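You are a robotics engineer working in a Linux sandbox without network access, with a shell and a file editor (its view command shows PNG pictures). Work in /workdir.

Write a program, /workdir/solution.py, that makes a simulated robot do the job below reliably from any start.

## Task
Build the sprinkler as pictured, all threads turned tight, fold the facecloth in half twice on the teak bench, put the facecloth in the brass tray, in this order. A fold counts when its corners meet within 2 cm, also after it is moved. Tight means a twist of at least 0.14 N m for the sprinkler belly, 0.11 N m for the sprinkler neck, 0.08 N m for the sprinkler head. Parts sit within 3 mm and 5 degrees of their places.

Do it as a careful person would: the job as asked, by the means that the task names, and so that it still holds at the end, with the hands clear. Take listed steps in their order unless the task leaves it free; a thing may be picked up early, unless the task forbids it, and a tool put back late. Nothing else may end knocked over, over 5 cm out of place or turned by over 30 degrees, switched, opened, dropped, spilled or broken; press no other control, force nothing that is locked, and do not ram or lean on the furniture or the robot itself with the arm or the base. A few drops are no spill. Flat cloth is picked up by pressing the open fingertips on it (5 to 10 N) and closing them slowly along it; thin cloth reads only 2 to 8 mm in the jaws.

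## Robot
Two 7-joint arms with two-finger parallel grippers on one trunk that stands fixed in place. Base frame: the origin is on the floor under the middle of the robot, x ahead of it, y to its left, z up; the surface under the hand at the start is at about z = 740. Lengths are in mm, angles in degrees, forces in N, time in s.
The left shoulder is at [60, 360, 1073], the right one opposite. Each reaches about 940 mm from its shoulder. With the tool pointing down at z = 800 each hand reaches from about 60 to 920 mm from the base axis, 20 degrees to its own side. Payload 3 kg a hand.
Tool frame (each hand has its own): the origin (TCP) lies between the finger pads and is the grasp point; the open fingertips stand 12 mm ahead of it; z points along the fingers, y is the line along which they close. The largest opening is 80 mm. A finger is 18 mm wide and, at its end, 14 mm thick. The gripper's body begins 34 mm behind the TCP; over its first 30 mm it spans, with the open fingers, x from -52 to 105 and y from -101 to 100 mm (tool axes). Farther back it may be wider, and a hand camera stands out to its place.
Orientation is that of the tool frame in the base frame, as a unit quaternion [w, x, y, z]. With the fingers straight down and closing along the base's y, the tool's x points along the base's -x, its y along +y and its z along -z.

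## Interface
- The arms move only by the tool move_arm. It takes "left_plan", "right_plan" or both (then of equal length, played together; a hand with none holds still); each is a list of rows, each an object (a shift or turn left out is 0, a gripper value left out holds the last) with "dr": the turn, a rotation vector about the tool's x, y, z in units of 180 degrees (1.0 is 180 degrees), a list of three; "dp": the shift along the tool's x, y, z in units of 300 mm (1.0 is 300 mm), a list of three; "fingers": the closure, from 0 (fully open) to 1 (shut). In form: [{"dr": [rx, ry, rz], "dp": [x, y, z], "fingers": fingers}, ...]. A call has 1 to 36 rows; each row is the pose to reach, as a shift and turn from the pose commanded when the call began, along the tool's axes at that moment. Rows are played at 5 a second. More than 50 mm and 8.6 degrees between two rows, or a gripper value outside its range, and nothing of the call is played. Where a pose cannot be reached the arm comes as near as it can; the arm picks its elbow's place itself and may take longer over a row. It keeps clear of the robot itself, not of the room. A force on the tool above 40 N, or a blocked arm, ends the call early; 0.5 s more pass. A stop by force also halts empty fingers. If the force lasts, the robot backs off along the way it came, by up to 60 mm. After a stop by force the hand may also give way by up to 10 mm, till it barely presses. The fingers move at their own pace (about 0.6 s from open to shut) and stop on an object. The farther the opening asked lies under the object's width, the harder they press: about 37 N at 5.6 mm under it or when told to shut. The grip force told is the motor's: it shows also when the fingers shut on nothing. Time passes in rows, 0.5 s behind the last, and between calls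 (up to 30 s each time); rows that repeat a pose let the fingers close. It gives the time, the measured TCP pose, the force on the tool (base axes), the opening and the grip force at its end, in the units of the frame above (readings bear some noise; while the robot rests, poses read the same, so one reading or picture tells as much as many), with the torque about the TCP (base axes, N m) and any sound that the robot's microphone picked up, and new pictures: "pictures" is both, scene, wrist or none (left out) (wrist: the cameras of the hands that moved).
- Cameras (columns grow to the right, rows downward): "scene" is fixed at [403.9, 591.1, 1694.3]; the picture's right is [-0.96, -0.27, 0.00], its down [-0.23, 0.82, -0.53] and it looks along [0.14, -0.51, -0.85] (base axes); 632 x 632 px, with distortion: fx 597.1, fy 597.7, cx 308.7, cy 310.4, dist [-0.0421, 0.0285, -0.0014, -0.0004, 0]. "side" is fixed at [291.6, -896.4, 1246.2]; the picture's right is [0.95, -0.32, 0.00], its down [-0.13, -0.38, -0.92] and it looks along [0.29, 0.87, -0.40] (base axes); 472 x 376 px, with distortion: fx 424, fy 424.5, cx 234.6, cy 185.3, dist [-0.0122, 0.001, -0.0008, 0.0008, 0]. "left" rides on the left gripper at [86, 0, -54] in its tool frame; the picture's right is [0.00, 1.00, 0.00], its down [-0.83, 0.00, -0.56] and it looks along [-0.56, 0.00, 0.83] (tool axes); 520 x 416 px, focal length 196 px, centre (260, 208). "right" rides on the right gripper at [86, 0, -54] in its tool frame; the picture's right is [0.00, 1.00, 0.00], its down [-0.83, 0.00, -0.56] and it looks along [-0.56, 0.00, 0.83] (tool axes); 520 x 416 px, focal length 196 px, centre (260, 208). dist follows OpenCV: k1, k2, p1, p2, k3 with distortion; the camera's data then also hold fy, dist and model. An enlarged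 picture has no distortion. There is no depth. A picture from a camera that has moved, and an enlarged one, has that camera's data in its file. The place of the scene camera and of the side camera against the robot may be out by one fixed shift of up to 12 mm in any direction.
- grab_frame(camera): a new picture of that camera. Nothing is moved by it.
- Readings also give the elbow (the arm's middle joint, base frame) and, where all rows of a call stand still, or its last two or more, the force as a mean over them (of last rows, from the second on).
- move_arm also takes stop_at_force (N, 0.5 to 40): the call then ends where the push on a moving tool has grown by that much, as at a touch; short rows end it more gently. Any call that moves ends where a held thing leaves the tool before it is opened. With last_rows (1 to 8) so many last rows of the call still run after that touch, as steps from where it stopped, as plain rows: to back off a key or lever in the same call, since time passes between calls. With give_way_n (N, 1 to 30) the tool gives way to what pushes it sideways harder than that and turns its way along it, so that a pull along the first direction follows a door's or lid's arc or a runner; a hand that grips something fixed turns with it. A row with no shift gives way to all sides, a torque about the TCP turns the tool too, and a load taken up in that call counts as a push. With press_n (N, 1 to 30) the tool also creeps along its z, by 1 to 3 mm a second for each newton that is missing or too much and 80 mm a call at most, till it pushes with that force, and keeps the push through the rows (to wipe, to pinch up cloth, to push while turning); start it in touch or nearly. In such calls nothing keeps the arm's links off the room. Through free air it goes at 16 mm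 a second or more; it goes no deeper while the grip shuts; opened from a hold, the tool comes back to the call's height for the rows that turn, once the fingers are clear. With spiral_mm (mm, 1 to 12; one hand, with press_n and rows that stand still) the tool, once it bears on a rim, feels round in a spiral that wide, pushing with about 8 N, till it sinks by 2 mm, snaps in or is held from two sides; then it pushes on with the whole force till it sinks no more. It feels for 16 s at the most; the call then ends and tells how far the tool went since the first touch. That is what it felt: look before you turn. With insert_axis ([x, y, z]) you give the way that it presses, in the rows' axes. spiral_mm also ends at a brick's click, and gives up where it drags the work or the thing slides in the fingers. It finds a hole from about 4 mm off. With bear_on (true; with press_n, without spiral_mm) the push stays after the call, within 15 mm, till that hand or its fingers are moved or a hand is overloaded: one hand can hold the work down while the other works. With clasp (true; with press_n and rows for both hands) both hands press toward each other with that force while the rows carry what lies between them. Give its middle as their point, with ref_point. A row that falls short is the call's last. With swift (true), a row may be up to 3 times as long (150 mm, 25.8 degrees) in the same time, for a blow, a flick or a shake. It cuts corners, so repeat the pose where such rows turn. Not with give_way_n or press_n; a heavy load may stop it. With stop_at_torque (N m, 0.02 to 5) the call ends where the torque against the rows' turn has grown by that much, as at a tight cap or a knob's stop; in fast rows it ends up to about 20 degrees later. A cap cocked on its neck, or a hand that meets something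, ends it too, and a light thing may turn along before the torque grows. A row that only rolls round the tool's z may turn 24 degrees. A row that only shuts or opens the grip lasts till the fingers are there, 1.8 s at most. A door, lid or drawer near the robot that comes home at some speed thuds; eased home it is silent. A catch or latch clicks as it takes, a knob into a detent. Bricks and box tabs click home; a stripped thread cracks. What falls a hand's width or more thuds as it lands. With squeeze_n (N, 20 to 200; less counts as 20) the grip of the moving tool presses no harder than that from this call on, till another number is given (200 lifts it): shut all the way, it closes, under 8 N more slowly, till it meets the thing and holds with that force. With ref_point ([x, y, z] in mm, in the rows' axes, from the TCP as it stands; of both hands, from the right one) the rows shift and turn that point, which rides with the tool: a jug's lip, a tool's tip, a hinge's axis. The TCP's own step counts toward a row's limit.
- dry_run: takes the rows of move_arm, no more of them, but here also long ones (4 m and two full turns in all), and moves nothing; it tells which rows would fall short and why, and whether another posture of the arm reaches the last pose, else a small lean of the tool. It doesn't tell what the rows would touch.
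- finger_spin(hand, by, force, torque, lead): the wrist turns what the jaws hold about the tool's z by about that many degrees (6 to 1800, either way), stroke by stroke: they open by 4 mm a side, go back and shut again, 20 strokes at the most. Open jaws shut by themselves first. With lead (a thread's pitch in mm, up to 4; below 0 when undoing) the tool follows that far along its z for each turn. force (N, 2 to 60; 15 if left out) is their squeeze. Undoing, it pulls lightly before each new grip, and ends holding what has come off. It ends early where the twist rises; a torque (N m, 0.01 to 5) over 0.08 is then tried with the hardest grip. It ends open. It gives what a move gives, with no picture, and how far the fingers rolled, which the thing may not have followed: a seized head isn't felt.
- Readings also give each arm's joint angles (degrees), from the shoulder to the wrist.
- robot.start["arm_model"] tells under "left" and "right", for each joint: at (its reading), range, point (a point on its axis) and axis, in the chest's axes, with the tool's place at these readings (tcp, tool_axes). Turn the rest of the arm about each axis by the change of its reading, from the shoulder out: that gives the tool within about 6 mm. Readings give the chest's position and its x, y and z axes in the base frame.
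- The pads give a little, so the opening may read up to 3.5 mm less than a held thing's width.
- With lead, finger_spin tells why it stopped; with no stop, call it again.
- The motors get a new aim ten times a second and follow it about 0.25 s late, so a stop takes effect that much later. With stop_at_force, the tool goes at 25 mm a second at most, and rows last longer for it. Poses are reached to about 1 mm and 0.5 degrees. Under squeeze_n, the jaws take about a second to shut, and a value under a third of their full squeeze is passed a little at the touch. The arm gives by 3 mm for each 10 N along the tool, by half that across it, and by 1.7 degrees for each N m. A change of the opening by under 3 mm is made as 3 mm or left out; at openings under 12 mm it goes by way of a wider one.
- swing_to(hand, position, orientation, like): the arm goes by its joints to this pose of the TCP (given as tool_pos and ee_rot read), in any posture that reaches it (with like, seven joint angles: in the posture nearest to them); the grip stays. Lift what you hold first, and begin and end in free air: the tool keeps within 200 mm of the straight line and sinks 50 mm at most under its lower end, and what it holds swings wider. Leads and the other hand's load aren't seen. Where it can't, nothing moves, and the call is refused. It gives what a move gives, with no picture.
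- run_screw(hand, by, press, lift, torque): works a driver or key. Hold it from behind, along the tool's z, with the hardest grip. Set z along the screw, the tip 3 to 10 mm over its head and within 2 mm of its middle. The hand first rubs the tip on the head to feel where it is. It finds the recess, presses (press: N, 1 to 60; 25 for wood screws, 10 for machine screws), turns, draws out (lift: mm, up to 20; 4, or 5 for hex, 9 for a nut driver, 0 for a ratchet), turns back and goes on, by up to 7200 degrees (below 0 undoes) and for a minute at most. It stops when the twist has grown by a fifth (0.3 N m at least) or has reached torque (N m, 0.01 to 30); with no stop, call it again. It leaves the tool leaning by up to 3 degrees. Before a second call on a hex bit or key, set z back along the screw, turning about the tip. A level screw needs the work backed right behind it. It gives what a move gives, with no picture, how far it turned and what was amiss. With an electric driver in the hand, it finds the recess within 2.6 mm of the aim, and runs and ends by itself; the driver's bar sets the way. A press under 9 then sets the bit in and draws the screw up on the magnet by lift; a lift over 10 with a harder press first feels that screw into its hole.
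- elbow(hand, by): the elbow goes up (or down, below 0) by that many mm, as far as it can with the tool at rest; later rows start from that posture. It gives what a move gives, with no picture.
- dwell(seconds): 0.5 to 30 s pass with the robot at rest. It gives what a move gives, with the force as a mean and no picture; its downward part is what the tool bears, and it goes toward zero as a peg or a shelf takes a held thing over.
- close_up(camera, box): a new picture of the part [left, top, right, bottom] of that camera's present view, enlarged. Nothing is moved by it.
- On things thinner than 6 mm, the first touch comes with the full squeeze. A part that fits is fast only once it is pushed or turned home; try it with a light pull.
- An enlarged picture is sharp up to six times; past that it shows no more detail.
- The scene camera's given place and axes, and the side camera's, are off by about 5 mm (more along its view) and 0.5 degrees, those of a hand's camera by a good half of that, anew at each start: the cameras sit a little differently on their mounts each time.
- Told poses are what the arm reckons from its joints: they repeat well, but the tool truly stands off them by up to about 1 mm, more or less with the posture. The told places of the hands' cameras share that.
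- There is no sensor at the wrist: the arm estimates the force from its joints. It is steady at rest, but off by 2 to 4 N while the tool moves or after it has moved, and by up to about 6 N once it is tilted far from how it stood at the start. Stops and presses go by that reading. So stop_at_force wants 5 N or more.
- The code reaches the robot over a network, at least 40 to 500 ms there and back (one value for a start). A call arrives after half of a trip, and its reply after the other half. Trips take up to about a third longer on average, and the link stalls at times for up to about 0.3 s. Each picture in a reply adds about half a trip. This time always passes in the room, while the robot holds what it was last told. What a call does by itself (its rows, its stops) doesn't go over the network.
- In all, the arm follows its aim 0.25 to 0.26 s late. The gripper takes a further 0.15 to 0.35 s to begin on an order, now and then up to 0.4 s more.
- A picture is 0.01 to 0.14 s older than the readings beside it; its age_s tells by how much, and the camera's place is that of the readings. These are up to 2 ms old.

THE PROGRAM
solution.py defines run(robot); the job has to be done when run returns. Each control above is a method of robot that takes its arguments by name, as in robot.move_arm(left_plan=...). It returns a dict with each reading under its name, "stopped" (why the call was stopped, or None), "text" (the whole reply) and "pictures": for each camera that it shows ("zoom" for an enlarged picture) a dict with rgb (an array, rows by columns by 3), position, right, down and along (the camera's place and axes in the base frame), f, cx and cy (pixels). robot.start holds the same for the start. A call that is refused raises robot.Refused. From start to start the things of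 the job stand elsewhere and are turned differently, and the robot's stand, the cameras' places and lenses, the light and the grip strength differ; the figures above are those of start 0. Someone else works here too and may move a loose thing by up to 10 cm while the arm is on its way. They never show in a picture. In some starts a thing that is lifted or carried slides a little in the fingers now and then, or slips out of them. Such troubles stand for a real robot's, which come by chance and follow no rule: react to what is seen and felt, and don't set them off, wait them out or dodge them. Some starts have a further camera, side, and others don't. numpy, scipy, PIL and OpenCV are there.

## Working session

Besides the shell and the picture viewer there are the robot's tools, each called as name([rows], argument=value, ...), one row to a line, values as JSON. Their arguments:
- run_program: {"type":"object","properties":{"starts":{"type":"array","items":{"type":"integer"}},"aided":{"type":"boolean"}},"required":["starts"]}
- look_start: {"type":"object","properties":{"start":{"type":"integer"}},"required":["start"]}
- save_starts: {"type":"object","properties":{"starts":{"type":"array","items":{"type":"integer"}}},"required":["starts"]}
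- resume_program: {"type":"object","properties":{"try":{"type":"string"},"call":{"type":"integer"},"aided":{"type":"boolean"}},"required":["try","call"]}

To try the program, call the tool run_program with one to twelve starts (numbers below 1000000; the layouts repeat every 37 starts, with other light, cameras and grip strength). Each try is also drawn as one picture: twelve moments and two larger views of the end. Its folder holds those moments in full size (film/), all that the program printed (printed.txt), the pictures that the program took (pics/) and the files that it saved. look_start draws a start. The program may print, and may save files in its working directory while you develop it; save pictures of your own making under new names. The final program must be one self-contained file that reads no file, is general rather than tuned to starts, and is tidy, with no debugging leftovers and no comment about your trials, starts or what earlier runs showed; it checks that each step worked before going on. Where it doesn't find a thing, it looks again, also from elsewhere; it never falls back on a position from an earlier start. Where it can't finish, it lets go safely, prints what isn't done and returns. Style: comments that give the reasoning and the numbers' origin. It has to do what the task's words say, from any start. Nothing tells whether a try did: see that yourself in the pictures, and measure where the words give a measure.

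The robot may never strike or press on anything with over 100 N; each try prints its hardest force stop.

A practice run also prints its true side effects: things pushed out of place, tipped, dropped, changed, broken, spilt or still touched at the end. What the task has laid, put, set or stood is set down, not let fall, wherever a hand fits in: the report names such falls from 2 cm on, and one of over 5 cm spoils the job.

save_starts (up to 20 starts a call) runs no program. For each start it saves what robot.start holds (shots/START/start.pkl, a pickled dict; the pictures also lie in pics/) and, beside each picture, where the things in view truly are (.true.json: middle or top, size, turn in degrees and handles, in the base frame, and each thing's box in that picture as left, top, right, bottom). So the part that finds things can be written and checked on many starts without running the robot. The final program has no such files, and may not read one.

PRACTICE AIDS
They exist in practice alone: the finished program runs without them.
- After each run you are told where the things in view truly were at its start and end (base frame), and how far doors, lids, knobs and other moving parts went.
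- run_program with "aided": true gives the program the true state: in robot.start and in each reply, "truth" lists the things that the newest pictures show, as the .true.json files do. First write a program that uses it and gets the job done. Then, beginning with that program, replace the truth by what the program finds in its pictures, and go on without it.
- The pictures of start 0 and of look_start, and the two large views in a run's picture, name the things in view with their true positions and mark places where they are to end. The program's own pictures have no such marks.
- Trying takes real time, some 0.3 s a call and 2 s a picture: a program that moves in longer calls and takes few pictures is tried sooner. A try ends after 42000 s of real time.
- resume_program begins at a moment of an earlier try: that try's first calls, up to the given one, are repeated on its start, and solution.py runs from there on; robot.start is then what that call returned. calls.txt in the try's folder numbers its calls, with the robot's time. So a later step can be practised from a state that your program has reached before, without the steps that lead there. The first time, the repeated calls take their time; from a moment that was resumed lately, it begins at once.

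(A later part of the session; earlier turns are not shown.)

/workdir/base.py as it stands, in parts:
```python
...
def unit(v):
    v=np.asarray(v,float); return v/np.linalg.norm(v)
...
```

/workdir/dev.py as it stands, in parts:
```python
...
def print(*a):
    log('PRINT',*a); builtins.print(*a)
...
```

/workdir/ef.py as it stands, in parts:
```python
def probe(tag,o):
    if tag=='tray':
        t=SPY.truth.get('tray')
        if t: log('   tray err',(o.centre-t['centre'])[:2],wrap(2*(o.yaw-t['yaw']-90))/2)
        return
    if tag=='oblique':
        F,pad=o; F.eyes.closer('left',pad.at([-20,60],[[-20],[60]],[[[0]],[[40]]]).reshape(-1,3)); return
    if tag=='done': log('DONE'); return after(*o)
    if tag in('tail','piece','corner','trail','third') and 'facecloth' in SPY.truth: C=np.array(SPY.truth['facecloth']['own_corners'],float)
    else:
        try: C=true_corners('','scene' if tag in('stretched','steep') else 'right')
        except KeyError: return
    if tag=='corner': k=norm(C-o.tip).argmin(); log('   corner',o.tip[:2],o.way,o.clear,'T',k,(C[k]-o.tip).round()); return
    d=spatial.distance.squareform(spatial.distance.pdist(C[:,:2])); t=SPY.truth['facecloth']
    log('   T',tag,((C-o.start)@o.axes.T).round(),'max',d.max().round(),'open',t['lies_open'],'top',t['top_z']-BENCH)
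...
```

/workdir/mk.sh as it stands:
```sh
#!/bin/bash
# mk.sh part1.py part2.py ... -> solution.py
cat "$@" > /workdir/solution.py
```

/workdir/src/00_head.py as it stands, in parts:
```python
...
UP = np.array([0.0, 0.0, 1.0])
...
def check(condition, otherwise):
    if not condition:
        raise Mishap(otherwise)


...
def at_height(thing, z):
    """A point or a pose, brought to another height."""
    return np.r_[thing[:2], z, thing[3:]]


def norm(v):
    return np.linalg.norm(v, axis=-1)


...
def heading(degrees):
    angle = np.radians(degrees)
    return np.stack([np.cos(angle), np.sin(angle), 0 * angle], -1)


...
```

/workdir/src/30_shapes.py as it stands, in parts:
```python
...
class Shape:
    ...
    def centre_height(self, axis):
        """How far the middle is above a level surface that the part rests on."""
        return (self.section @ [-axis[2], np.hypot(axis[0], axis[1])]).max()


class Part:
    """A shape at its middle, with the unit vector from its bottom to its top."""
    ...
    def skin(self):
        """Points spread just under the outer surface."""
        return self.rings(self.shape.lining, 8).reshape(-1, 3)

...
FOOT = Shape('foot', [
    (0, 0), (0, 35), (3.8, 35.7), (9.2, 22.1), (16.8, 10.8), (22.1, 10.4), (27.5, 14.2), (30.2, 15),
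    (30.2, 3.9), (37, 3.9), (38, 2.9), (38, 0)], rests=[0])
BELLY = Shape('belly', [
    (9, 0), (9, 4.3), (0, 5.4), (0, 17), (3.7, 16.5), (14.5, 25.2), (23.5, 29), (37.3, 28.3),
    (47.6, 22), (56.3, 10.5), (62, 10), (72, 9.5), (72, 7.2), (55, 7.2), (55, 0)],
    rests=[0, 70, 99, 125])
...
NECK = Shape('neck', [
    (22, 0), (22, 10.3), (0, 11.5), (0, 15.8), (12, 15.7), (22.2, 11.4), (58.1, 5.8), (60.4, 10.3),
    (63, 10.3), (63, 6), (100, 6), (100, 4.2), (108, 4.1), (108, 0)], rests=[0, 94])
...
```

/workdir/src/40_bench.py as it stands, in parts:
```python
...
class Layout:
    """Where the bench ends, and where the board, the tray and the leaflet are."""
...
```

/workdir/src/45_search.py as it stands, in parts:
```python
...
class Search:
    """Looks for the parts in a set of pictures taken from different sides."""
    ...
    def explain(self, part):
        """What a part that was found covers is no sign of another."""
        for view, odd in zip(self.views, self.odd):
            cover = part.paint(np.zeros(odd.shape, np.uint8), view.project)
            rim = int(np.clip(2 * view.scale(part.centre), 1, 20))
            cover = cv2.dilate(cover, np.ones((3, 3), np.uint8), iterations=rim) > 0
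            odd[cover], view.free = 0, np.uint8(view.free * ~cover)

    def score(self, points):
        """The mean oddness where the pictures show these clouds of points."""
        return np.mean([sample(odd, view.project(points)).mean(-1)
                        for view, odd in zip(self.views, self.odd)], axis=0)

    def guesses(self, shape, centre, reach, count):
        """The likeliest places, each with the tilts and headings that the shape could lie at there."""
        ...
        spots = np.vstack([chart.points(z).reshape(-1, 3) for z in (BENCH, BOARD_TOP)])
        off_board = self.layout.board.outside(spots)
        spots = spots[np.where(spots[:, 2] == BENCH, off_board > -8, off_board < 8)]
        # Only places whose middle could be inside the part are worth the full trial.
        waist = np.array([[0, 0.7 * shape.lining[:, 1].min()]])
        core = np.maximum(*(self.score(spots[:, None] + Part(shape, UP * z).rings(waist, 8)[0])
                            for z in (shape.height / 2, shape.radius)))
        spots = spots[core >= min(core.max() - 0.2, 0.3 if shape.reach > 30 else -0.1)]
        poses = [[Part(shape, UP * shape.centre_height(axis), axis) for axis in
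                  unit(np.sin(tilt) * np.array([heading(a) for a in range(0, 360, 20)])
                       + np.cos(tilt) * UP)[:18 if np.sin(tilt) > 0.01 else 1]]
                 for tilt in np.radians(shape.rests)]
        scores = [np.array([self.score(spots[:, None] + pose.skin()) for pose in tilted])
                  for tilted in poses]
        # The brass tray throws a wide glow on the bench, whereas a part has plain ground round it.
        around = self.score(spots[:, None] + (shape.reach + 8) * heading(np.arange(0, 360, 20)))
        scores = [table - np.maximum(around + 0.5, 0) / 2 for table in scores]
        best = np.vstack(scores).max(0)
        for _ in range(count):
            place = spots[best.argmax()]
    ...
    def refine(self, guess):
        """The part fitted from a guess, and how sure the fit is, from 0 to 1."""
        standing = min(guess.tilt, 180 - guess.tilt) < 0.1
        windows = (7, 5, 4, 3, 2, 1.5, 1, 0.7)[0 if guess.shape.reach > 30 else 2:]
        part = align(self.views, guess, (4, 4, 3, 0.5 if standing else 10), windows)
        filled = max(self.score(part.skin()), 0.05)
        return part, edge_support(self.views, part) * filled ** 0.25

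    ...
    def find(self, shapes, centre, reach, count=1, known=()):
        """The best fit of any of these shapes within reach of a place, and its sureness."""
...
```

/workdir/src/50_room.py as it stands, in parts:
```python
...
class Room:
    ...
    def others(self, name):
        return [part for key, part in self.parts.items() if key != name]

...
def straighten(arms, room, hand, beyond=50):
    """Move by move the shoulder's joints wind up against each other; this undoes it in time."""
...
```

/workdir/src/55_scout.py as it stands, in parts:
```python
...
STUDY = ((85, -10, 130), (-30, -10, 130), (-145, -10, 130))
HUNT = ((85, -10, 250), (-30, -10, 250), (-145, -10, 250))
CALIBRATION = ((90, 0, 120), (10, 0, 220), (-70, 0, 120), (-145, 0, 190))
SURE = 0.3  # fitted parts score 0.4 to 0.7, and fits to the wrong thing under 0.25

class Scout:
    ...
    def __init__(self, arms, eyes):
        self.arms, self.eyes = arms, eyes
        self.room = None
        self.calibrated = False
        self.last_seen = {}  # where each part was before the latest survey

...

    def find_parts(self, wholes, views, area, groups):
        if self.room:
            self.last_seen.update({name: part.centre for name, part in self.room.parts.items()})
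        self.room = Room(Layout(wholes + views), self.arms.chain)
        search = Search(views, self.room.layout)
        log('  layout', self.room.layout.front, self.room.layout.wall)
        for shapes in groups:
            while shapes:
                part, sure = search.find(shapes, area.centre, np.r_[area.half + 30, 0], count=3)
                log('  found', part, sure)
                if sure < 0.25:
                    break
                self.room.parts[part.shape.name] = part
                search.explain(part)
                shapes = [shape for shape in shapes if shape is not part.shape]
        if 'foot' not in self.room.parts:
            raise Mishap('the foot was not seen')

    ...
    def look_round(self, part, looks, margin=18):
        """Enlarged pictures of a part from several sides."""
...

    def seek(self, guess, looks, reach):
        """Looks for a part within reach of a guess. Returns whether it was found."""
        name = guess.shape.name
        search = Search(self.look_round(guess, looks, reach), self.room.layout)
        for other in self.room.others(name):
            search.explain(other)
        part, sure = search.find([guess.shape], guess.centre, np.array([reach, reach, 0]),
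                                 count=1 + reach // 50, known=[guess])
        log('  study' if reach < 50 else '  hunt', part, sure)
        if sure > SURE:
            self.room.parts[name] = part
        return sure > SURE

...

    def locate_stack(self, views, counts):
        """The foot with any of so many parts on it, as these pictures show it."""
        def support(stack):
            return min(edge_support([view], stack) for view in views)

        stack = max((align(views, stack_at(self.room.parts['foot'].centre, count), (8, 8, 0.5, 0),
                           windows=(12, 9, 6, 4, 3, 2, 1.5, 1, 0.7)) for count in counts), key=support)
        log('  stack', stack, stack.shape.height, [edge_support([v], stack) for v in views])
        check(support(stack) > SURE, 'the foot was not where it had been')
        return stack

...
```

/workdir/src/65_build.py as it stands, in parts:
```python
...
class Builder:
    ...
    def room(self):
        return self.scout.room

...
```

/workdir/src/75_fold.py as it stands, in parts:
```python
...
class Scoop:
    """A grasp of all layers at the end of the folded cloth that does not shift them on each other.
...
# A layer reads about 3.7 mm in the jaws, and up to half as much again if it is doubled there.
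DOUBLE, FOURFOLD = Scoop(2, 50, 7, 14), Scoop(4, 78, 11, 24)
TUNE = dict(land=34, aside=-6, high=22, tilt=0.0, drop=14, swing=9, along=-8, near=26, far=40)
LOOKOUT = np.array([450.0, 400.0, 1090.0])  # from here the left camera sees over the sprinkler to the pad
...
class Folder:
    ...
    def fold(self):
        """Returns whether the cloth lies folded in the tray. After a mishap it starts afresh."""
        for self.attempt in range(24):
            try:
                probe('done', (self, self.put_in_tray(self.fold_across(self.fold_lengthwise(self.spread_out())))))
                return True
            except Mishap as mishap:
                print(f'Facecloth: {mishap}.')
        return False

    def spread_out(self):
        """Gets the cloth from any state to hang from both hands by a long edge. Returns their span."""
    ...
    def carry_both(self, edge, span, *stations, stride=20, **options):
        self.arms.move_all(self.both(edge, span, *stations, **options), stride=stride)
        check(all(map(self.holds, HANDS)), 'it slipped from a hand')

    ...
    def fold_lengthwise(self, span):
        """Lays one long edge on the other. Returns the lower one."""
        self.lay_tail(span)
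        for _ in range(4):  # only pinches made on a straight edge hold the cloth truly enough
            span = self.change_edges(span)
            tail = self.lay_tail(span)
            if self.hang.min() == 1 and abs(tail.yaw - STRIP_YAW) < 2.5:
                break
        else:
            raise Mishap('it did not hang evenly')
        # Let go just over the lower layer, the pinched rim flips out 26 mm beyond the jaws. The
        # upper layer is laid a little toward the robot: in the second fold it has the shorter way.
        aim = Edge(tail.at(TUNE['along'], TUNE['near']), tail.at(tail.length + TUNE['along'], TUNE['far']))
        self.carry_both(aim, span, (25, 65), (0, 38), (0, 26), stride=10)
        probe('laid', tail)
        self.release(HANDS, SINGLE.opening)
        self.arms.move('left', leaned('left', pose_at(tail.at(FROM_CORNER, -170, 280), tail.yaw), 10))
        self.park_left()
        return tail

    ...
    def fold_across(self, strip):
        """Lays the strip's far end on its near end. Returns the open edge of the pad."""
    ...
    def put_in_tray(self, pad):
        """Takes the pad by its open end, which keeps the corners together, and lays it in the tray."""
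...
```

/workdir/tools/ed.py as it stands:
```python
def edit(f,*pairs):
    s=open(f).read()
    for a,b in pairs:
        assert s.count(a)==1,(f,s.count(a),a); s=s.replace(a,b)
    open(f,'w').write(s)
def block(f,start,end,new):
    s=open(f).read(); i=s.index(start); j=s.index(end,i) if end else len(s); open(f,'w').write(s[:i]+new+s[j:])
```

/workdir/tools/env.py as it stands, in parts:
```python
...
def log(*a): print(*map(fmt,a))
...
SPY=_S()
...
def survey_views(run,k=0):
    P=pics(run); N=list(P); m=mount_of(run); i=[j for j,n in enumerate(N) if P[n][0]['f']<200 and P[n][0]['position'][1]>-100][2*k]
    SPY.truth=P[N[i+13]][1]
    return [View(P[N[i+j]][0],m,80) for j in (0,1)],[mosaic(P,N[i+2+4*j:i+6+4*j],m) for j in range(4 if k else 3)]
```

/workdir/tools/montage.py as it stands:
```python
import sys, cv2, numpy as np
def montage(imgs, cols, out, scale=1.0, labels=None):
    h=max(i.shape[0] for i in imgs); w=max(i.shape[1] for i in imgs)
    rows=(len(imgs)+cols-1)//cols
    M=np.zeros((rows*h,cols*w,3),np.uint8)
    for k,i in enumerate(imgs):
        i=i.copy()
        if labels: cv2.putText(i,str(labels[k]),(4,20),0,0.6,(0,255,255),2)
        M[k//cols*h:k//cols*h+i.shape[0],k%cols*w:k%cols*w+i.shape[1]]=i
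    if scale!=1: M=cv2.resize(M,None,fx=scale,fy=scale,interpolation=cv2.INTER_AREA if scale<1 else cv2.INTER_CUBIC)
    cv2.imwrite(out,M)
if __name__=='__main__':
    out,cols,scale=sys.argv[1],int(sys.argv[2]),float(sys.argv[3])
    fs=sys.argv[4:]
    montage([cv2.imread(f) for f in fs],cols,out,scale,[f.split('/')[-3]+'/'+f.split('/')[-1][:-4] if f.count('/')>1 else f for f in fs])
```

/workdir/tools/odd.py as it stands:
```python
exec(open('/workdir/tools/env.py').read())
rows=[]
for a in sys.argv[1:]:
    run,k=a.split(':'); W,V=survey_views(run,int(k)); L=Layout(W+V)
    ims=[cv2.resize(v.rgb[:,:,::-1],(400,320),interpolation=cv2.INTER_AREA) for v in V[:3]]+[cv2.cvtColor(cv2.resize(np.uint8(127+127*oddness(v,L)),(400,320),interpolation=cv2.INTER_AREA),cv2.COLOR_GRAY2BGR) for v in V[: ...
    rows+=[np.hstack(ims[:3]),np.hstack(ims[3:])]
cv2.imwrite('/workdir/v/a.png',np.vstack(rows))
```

View /workdir/v/a.png

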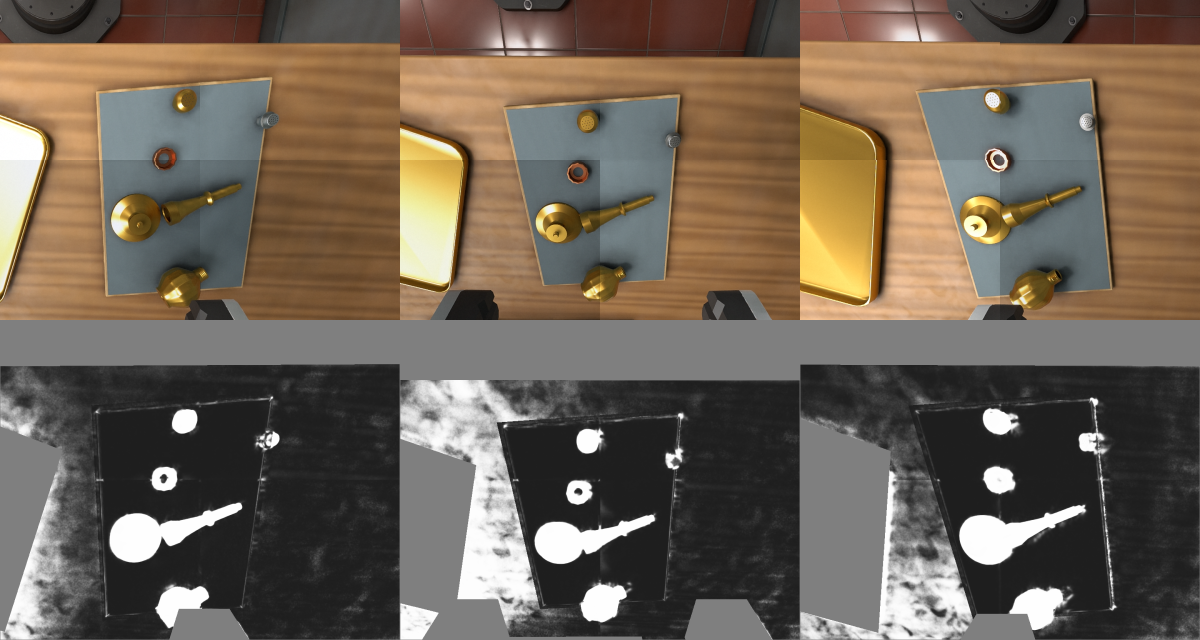

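```bash
cd /workdir && cat > tools/g1.py <<'E'
exec(open('/workdir/tools/env.py').read())
run,k=sys.argv[1].split(':'); W,V=survey_views(run,int(k)); L=Layout(W+V); T=SPY.truth
log('tray err',L.tray.centre-T['tray']['centre'],L.tray.yaw-T['tray']['yaw']-90)
S=Search(V,L); c=L.board.centre+[-20,0,0]; reach=np.array([240,240,0])
for sh in (FOOT,BELLY,NECK):
    if sh.name==sys.argv[2]:
        for g in S.guesses(sh,c,reach,3): log('  g',g,S.score(g.skin()),*S.refine(g))
    p,s=S.find([sh],c,reach,3); log(p,s); S.explain(p)
E
python3 tools/g1.py 059_start24:0 neck | cut -c1-170; python3 tools/g1.py 059_start9:0 belly | cut -c1-170 | sort -k13 | tail -30
```

```text
tray err [-1.5 -1.5 5] -0.25
foot[604 161 768] t0 az-20 err[0.52 -0.42 -0.54]/0 0.68
belly[700 232 775] t99 az121 err[0.58 -0.93 -0.74]/99 0.52
  g neck[580 219 763] t94 az100 err[5 -32 1.7]/96 0.6 neck[583 216 763] t93 az102 err[7.7 -35.1 1.8]/96 0.23
  g neck[584 237 763] t94 az120 err[9.5 -14 1.7]/96 0.65 neck[583 236 763] t95 az114 err[8.2 -14.9 1.5]/96 0.27
  g neck[576 250 763] t94 az-80 err[0.5 -0.5 1.7]/96 0.56 neck[576 248 762] t89 az-81 err[1.4 -3.4 0.51]/96 0.22
  g neck[576 246 763] t94 az-60 err[0.5 -5 1.7]/96 0.58 neck[576 248 762] t85 az-57 err[1.4 -3 0.69]/96 0.23
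  g neck[674 3 753] t94 az0 err[99.5 -248 -8.3]/96 0.69 neck[673 1 754] t95 az-2 err[98.4 -249.9 -7.2]/96 0.06
  g neck[679 21 753] t94 az120 err[104 -230 -8.3]/96 0.6 neck[679 22 753] t92 az121 err[104.3 -229.3 -8.3]/96 0.06
  g neck[679 21 753] t94 az140 err[104 -230 -8.3]/96 0.68 neck[679 21 753] t97 az139 err[103.7 -229.6 -8]/96 0.06
  g neck[666 3 753] t94 az160 err[90.5 -248 -8.3]/96 0.74 neck[665 -0 752] t91 az160 err[90.1 -251.4 -8.6]/96 0.17
  g neck[674 8 753] t94 az180 err[99.5 -243.5 -8.3]/96 0.74 neck[675 4 753] t101 az-177 err[100.3 -246.5 -8.2]/96 0.11
  g neck[679 21 753] t94 az-60 err[104 -230 -8.3]/96 0.58 neck[679 21 752] t94 az-59 err[103.5 -230.1 -8.7]/96 0.06
  g neck[670 12 753] t94 az-40 err[95 -239 -8.3]/96 0.74 neck[669 10 754] t97 az-38 err[93.7 -241.4 -6.8]/96 0.1
  g neck[674 3 753] t94 az-20 err[99.5 -248 -8.3]/96 0.74 neck[674 0 752] t97 az-22 err[98.9 -250.7 -9.4]/96 0.12
  g neck[612 26 753] t94 az0 err[36.5 -225.5 -8.3]/96 0.53 neck[611 23 754] t98 az-4 err[36.1 -227.8 -7.2]/96 0.07
  g neck[616 34 753] t94 az20 err[41 -216.5 -8.3]/96 0.46 neck[616 34 753] t96 az23 err[41.2 -217 -8.1]/96 0.05
  g neck[620 21 753] t94 az140 err[45.5 -230 -8.3]/96 0.43 neck[620 19 753] t96 az139 err[44.7 -232.5 -7.6]/96 0.07
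  g neck[607 21 753] t94 az160 err[32 -230 -8.3]/96 0.64 neck[607 19 750] t91 az161 err[31.6 -232 -10.9]/96 0.16
  g neck[620 30 753] t94 az180 err[45.5 -221 -8.3]/96 0.6 neck[619 27 754] t97 az179 err[44.1 -224.4 -7.3]/96 0.09
  g neck[616 34 753] t94 az-160 err[41 -216.5 -8.3]/96 0.45 neck[616 34 753] t94 az-160 err[41.3 -216.9 -8.1]/96 0.07
  g neck[620 30 753] t94 az-40 err[45.5 -221 -8.3]/96 0.52 neck[618 27 754] t96 az-38 err[43.4 -224 -7.1]/96 0.09
  g neck[620 21 753] t94 az-20 err[45.5 -230 -8.3]/96 0.63 neck[620 18 751] t96 az-23 err[45.1 -233.2 -10]/96 0.12
neck[576 250 761] t96 az110 err[0.81 -1.1 -0.27]/96 0.59
  g belly[683 214 778] t125 az40 err[-14 2.5 2.4]/99 0.93 belly[688 216 777] t117 az36 err[-9.1 3.6 0.94]/99 0.33
  g belly[683 206 778] t125 az-40 err[-14 -6.5 2.4]/99 0.87 belly[687 209 777] t123 az-30 err[-9.5 -2.5 1.1]/99 0.3
  g belly[688 214 778] t125 az20 err[-9.5 2.5 2.4]/99 0.99 belly[689 215 777] t124 az20 err[-8.4 2.7 0.84]/99 0.35
  g belly[683 214 778] t125 az60 err[-14 2.5 2.4]/99 0.9 belly[685 216 777] t126 az59 err[-12 4 1.4]/99 0.31
  g belly[678 206 778] t99 az-120 err[-18.5 -6.5 2.2]/99 0.95 belly[681 205 777] t96 az-121 err[-16.2 -6.6 0.9]/99 0.35
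  g belly[674 201 778] t99 az100 err[-23 -11 2.2]/99 0.79 belly[674 199 777] t98 az107 err[-23.2 -13.2 0.55]/99 0.2
  g belly[674 201 778] t125 az-80 err[-23 -11 2.4]/99 0.84 belly[678 201 778] t127 az-78 err[-19.3 -10.8 2.1]/99 0.21
  g belly[683 206 778] t125 az-60 err[-14 -6.5 2.4]/99 0.8 belly[685 208 778] t128 az-62 err[-12 -3.7 1.7]/99 0.3
  g belly[674 206 778] t99 az-140 err[-23 -6.5 2.2]/99 0.94 belly[678 208 778] t93 az-147 err[-19.5 -3.9 1.6]/99 0.34
  g belly[683 206 778] t99 az-20 err[-14 -6.5 2.2]/99 0.8 belly[686 206 778] t97 az-20 err[-11.3 -5.5 2]/99 0.17
  g belly[678 206 778] t99 az80 err[-18.5 -6.5 2.2]/99 0.85 belly[679 205 779] t102 az83 err[-17.8 -6.7 3.2]/99 0.2
  g belly[674 201 778] t125 az-100 err[-23 -11 2.4]/99 0.89 belly[679 204 779] t123 az-101 err[-18.1 -8.5 3]/99 0.31
  g belly[678 206 778] t125 az80 err[-18.5 -6.5 2.4]/99 0.85 belly[678 205 779] t125 az75 err[-18.9 -7.3 2.7]/99 0.18
  g belly[674 201 778] t125 az-120 err[-23 -11 2.4]/99 0.92 belly[676 203 779] t128 az-123 err[-20.8 -9 3.4]/99 0.27
  g belly[683 206 778] t99 az20 err[-14 -6.5 2.2]/99 0.88 belly[685 208 779] t95 az23 err[-12.4 -4.4 3]/99 0.19
  g belly[683 206 778] t99 az60 err[-14 -6.5 2.2]/99 0.85 belly[682 207 779] t96 az65 err[-15.3 -4.9 2.8]/99 0.21
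  g belly[683 206 778] t99 az0 err[-14 -6.5 2.2]/99 0.86 belly[683 206 779] t98 az-0 err[-13.6 -6.3 3.2]/99 0.17
  g belly[683 214 782] t70 az160 err[-14 2.5 5.5]/99 0.9 belly[682 215 780] t69 az162 err[-15 2.7 4.5]/99 0.37
  g belly[678 210 782] t70 az180 err[-18.5 -2 5.5]/99 0.93 belly[681 212 780] t71 az-176 err[-16.1 0.1 4.3]/99 0.36
  g belly[678 206 782] t70 az-120 err[-18.5 -6.5 5.5]/99 0.92 belly[680 206 780] t74 az-128 err[-17.4 -5.9 4.4]/99 0.39
  g belly[670 201 782] t70 az120 err[-27.5 -11 5.5]/99 0.76 belly[672 199 780] t75 az121 err[-25.2 -13.2 4.3]/99 0.21
  g belly[678 210 778] t99 az40 err[-18.5 -2 2.2]/99 0.86 belly[680 210 780] t96 az42 err[-17.4 -2.3 4.2]/99 0.22
  g belly[678 210 782] t70 az-160 err[-18.5 -2 5.5]/99 0.97 belly[679 210 781] t69 az-159 err[-17.8 -1.9 4.7]/99 0.35
  g belly[674 201 782] t70 az100 err[-23 -11 5.5]/99 0.78 belly[673 200 781] t69 az102 err[-23.6 -12.1 4.9]/99 0.16
  g belly[674 201 782] t70 az80 err[-23 -11 5.5]/99 0.83 belly[675 204 781] t71 az79 err[-21.8 -7.5 4.7]/99 0.18
  g belly[674 201 782] t70 az60 err[-23 -11 5.5]/99 0.85 belly[675 202 782] t69 az62 err[-21.8 -9.6 6]/99 0.19
  g belly[678 210 782] t70 az-140 err[-18.5 -2 5.5]/99 0.95 belly[679 208 782] t71 az-138 err[-18.3 -4.3 5.5]/99 0.38
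  g belly[678 201 782] t70 az40 err[-18.5 -11 5.5]/99 0.86 belly[681 202 782] t71 az42 err[-15.6 -10.2 5.6]/99 0.19
  g belly[683 206 782] t70 az20 err[-14 -6.5 5.5]/99 0.77 belly[683 207 782] t76 az16 err[-13.5 -4.7 6.2]/99 0.18
  g belly[678 210 786] t0 az0 err[-18.5 -2 10]/99 0.97 belly[683 212 786] t0 az-93 err[-13.5 0.05 9.7]/99 0.35
```

```bash
cd /workdir && cat > /tmp/e.py <<'E'
exec(open('/workdir/tools/ed.py').read())
edit('src/45_search.py',('''        poses = [[Part(shape, UP * shape.centre_height(axis), axis) for axis in
                  unit(np.sin(tilt) * np.array([heading(a) for a in range(0, 360, 20)])
                       + np.cos(tilt) * UP)[:18 if np.sin(tilt) > 0.01 else 1]]
''','''        headings = heading(np.arange(0, 360, 10 if shape is NECK else 20))  # finer for a slender part
        poses = [[Part(shape, UP * shape.centre_height(axis), axis) for axis in
                  (np.sin(tilt) * headings + np.cos(tilt) * UP)[:None if np.sin(tilt) > 0.01 else 1]]
'''))
block('src/55_scout.py','''    def seek(self''','''    def locate_stack''','''    def seek(self, guess, looks, reach, least):
        """Looks for a part within reach of a guess. Returns whether it was found with that sureness."""
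        name = guess.shape.name
        search = Search(self.look_round(guess, looks, reach), self.room.layout)
        for other in self.room.others(name):
            search.explain(other)
        part, sure = search.find([guess.shape], guess.centre, np.array([reach, reach, 0]),
                                 count=1 + reach // 50, known=[guess])
        log('  study' if reach < 50 else '  hunt', part, sure)
        if sure > least:
            self.room.parts[name] = part
        return sure > least

    def hunt(self, shape):
        """Looks for a missing part patch by patch, first where it was last seen. Returns if it was found."""
        parts, middle = self.room.parts, self.room.layout.board.centre
        last = at_height(self.last_seen.get(shape.name, middle), middle[2])
        patches = [middle + [x, y, 0] for x in (-110, 110) for y in (-110, 110, 330)]
        for place in sorted([last, *patches], key=lambda place: norm(place - last)):
            with contextlib.suppress(Mishap):  # the hand may not get round a patch by the wall
                if (self.seek(Part(shape, place + UP * shape.height / 2), HUNT, 130, LIKELY)
                        and self.seek(parts[shape.name], STUDY, 22, SURE)):
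                    return True
        return False

    def study(self, shape):
        """Looks closely at a loose part and returns it as it now lies."""
        name, parts = shape.name, self.room.parts
        self.remember()
        check(name in parts and self.seek(parts[name], STUDY, 22, SURE) or self.hunt(shape), f'the {name} was not seen')
        straighten(self.arms, self.room, 'left', 80)
        return parts[name]

''')
edit('src/55_scout.py',('''        if self.room:
            self.last_seen.update({name: part.centre for name, part in self.room.parts.items()})
''','''        self.remember()
'''),('''    def find_parts(self''','''    def remember(self):
        if self.room:
            self.last_seen.update({name: part.centre for name, part in self.room.parts.items()})

    def find_parts(self'''),('if sure < 0.25:','if sure < LIKELY:'),('SURE = 0.3  #','SURE, LIKELY = 0.3, 0.25  #'),
('  # where each part was before the latest survey','  # where to look first for a part that goes missing'))
E
python3 /tmp/e.py; python3 tools/g1.py 059_start24:0 neck | cut -c1-170 | head -8
```

```text
tray err [-1.5 -1.5 5] -0.25
foot[604 161 768] t0 az-20 err[0.52 -0.42 -0.54]/0 0.68
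belly[700 232 775] t99 az121 err[0.58 -0.93 -0.74]/99 0.52
  g neck[576 250 763] t94 az110 err[0.5 -0.5 1.7]/96 0.96 neck[576 250 761] t96 az110 err[0.8 -1.1 -0.25]/96 0.59
  g neck[674 3 753] t94 az0 err[99.5 -248 -8.3]/96 0.69 neck[673 1 754] t95 az-2 err[98.4 -249.9 -7.2]/96 0.06
  g neck[679 21 753] t94 az130 err[104 -230 -8.3]/96 0.65 neck[679 21 752] t90 az130 err[104.4 -230 -8.6]/96 0.07
  g neck[679 21 753] t94 az140 err[104 -230 -8.3]/96 0.68 neck[679 21 753] t97 az139 err[103.7 -229.6 -8]/96 0.06
  g neck[679 21 753] t94 az150 err[104 -230 -8.3]/96 0.67 neck[679 20 753] t94 az149 err[103.6 -230.6 -8.2]/96 0.05
```

```bash
cd /workdir && cat > /tmp/e.py <<'E'
exec(open('/workdir/tools/ed.py').read())
edit('src/75_fold.py',('Scoop(2, 50, 7, 14)','Scoop(2, 50, 5.5, 14)'),('near=26, far=40)','near=26, far=40, slack=0, attempts=24)'),
("self.carry_both(aim, span, (25","self.carry_both(aim, span - TUNE['slack'], (25"),("in range(24):","in range(TUNE['attempts']):"))
E
python3 /tmp/e.py; cat > e23.py <<'E'
whole=run
TUNE['attempts']=9
def vary(k): TUNE.update(slack=(0,8)[k%2],land=(34,31)[k%2]); log('VARIANT',TUNE['slack'])
def after(F,pad):
    if getattr(F,'again',0) or SPY.t>1500: return
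    F.again=1; vary(TUNE['slack']==0)
    for F.attempt in range(F.attempt+1,F.attempt+4):
        try: F.put_in_tray(F.fold_across(F.fold_lengthwise(F.spread_out()))); log('DONE'); return
        except Mishap as m: print('Facecloth:',m)
@guarded
def run(R):
    vary(int(R.start['left_tool_pos'][0])); whole(R)
E
./mk.sh src/*.py dev.py ef.py e23.py; python3 -c "exec(open('solution.py').read())"
```

```text
(no output)
```

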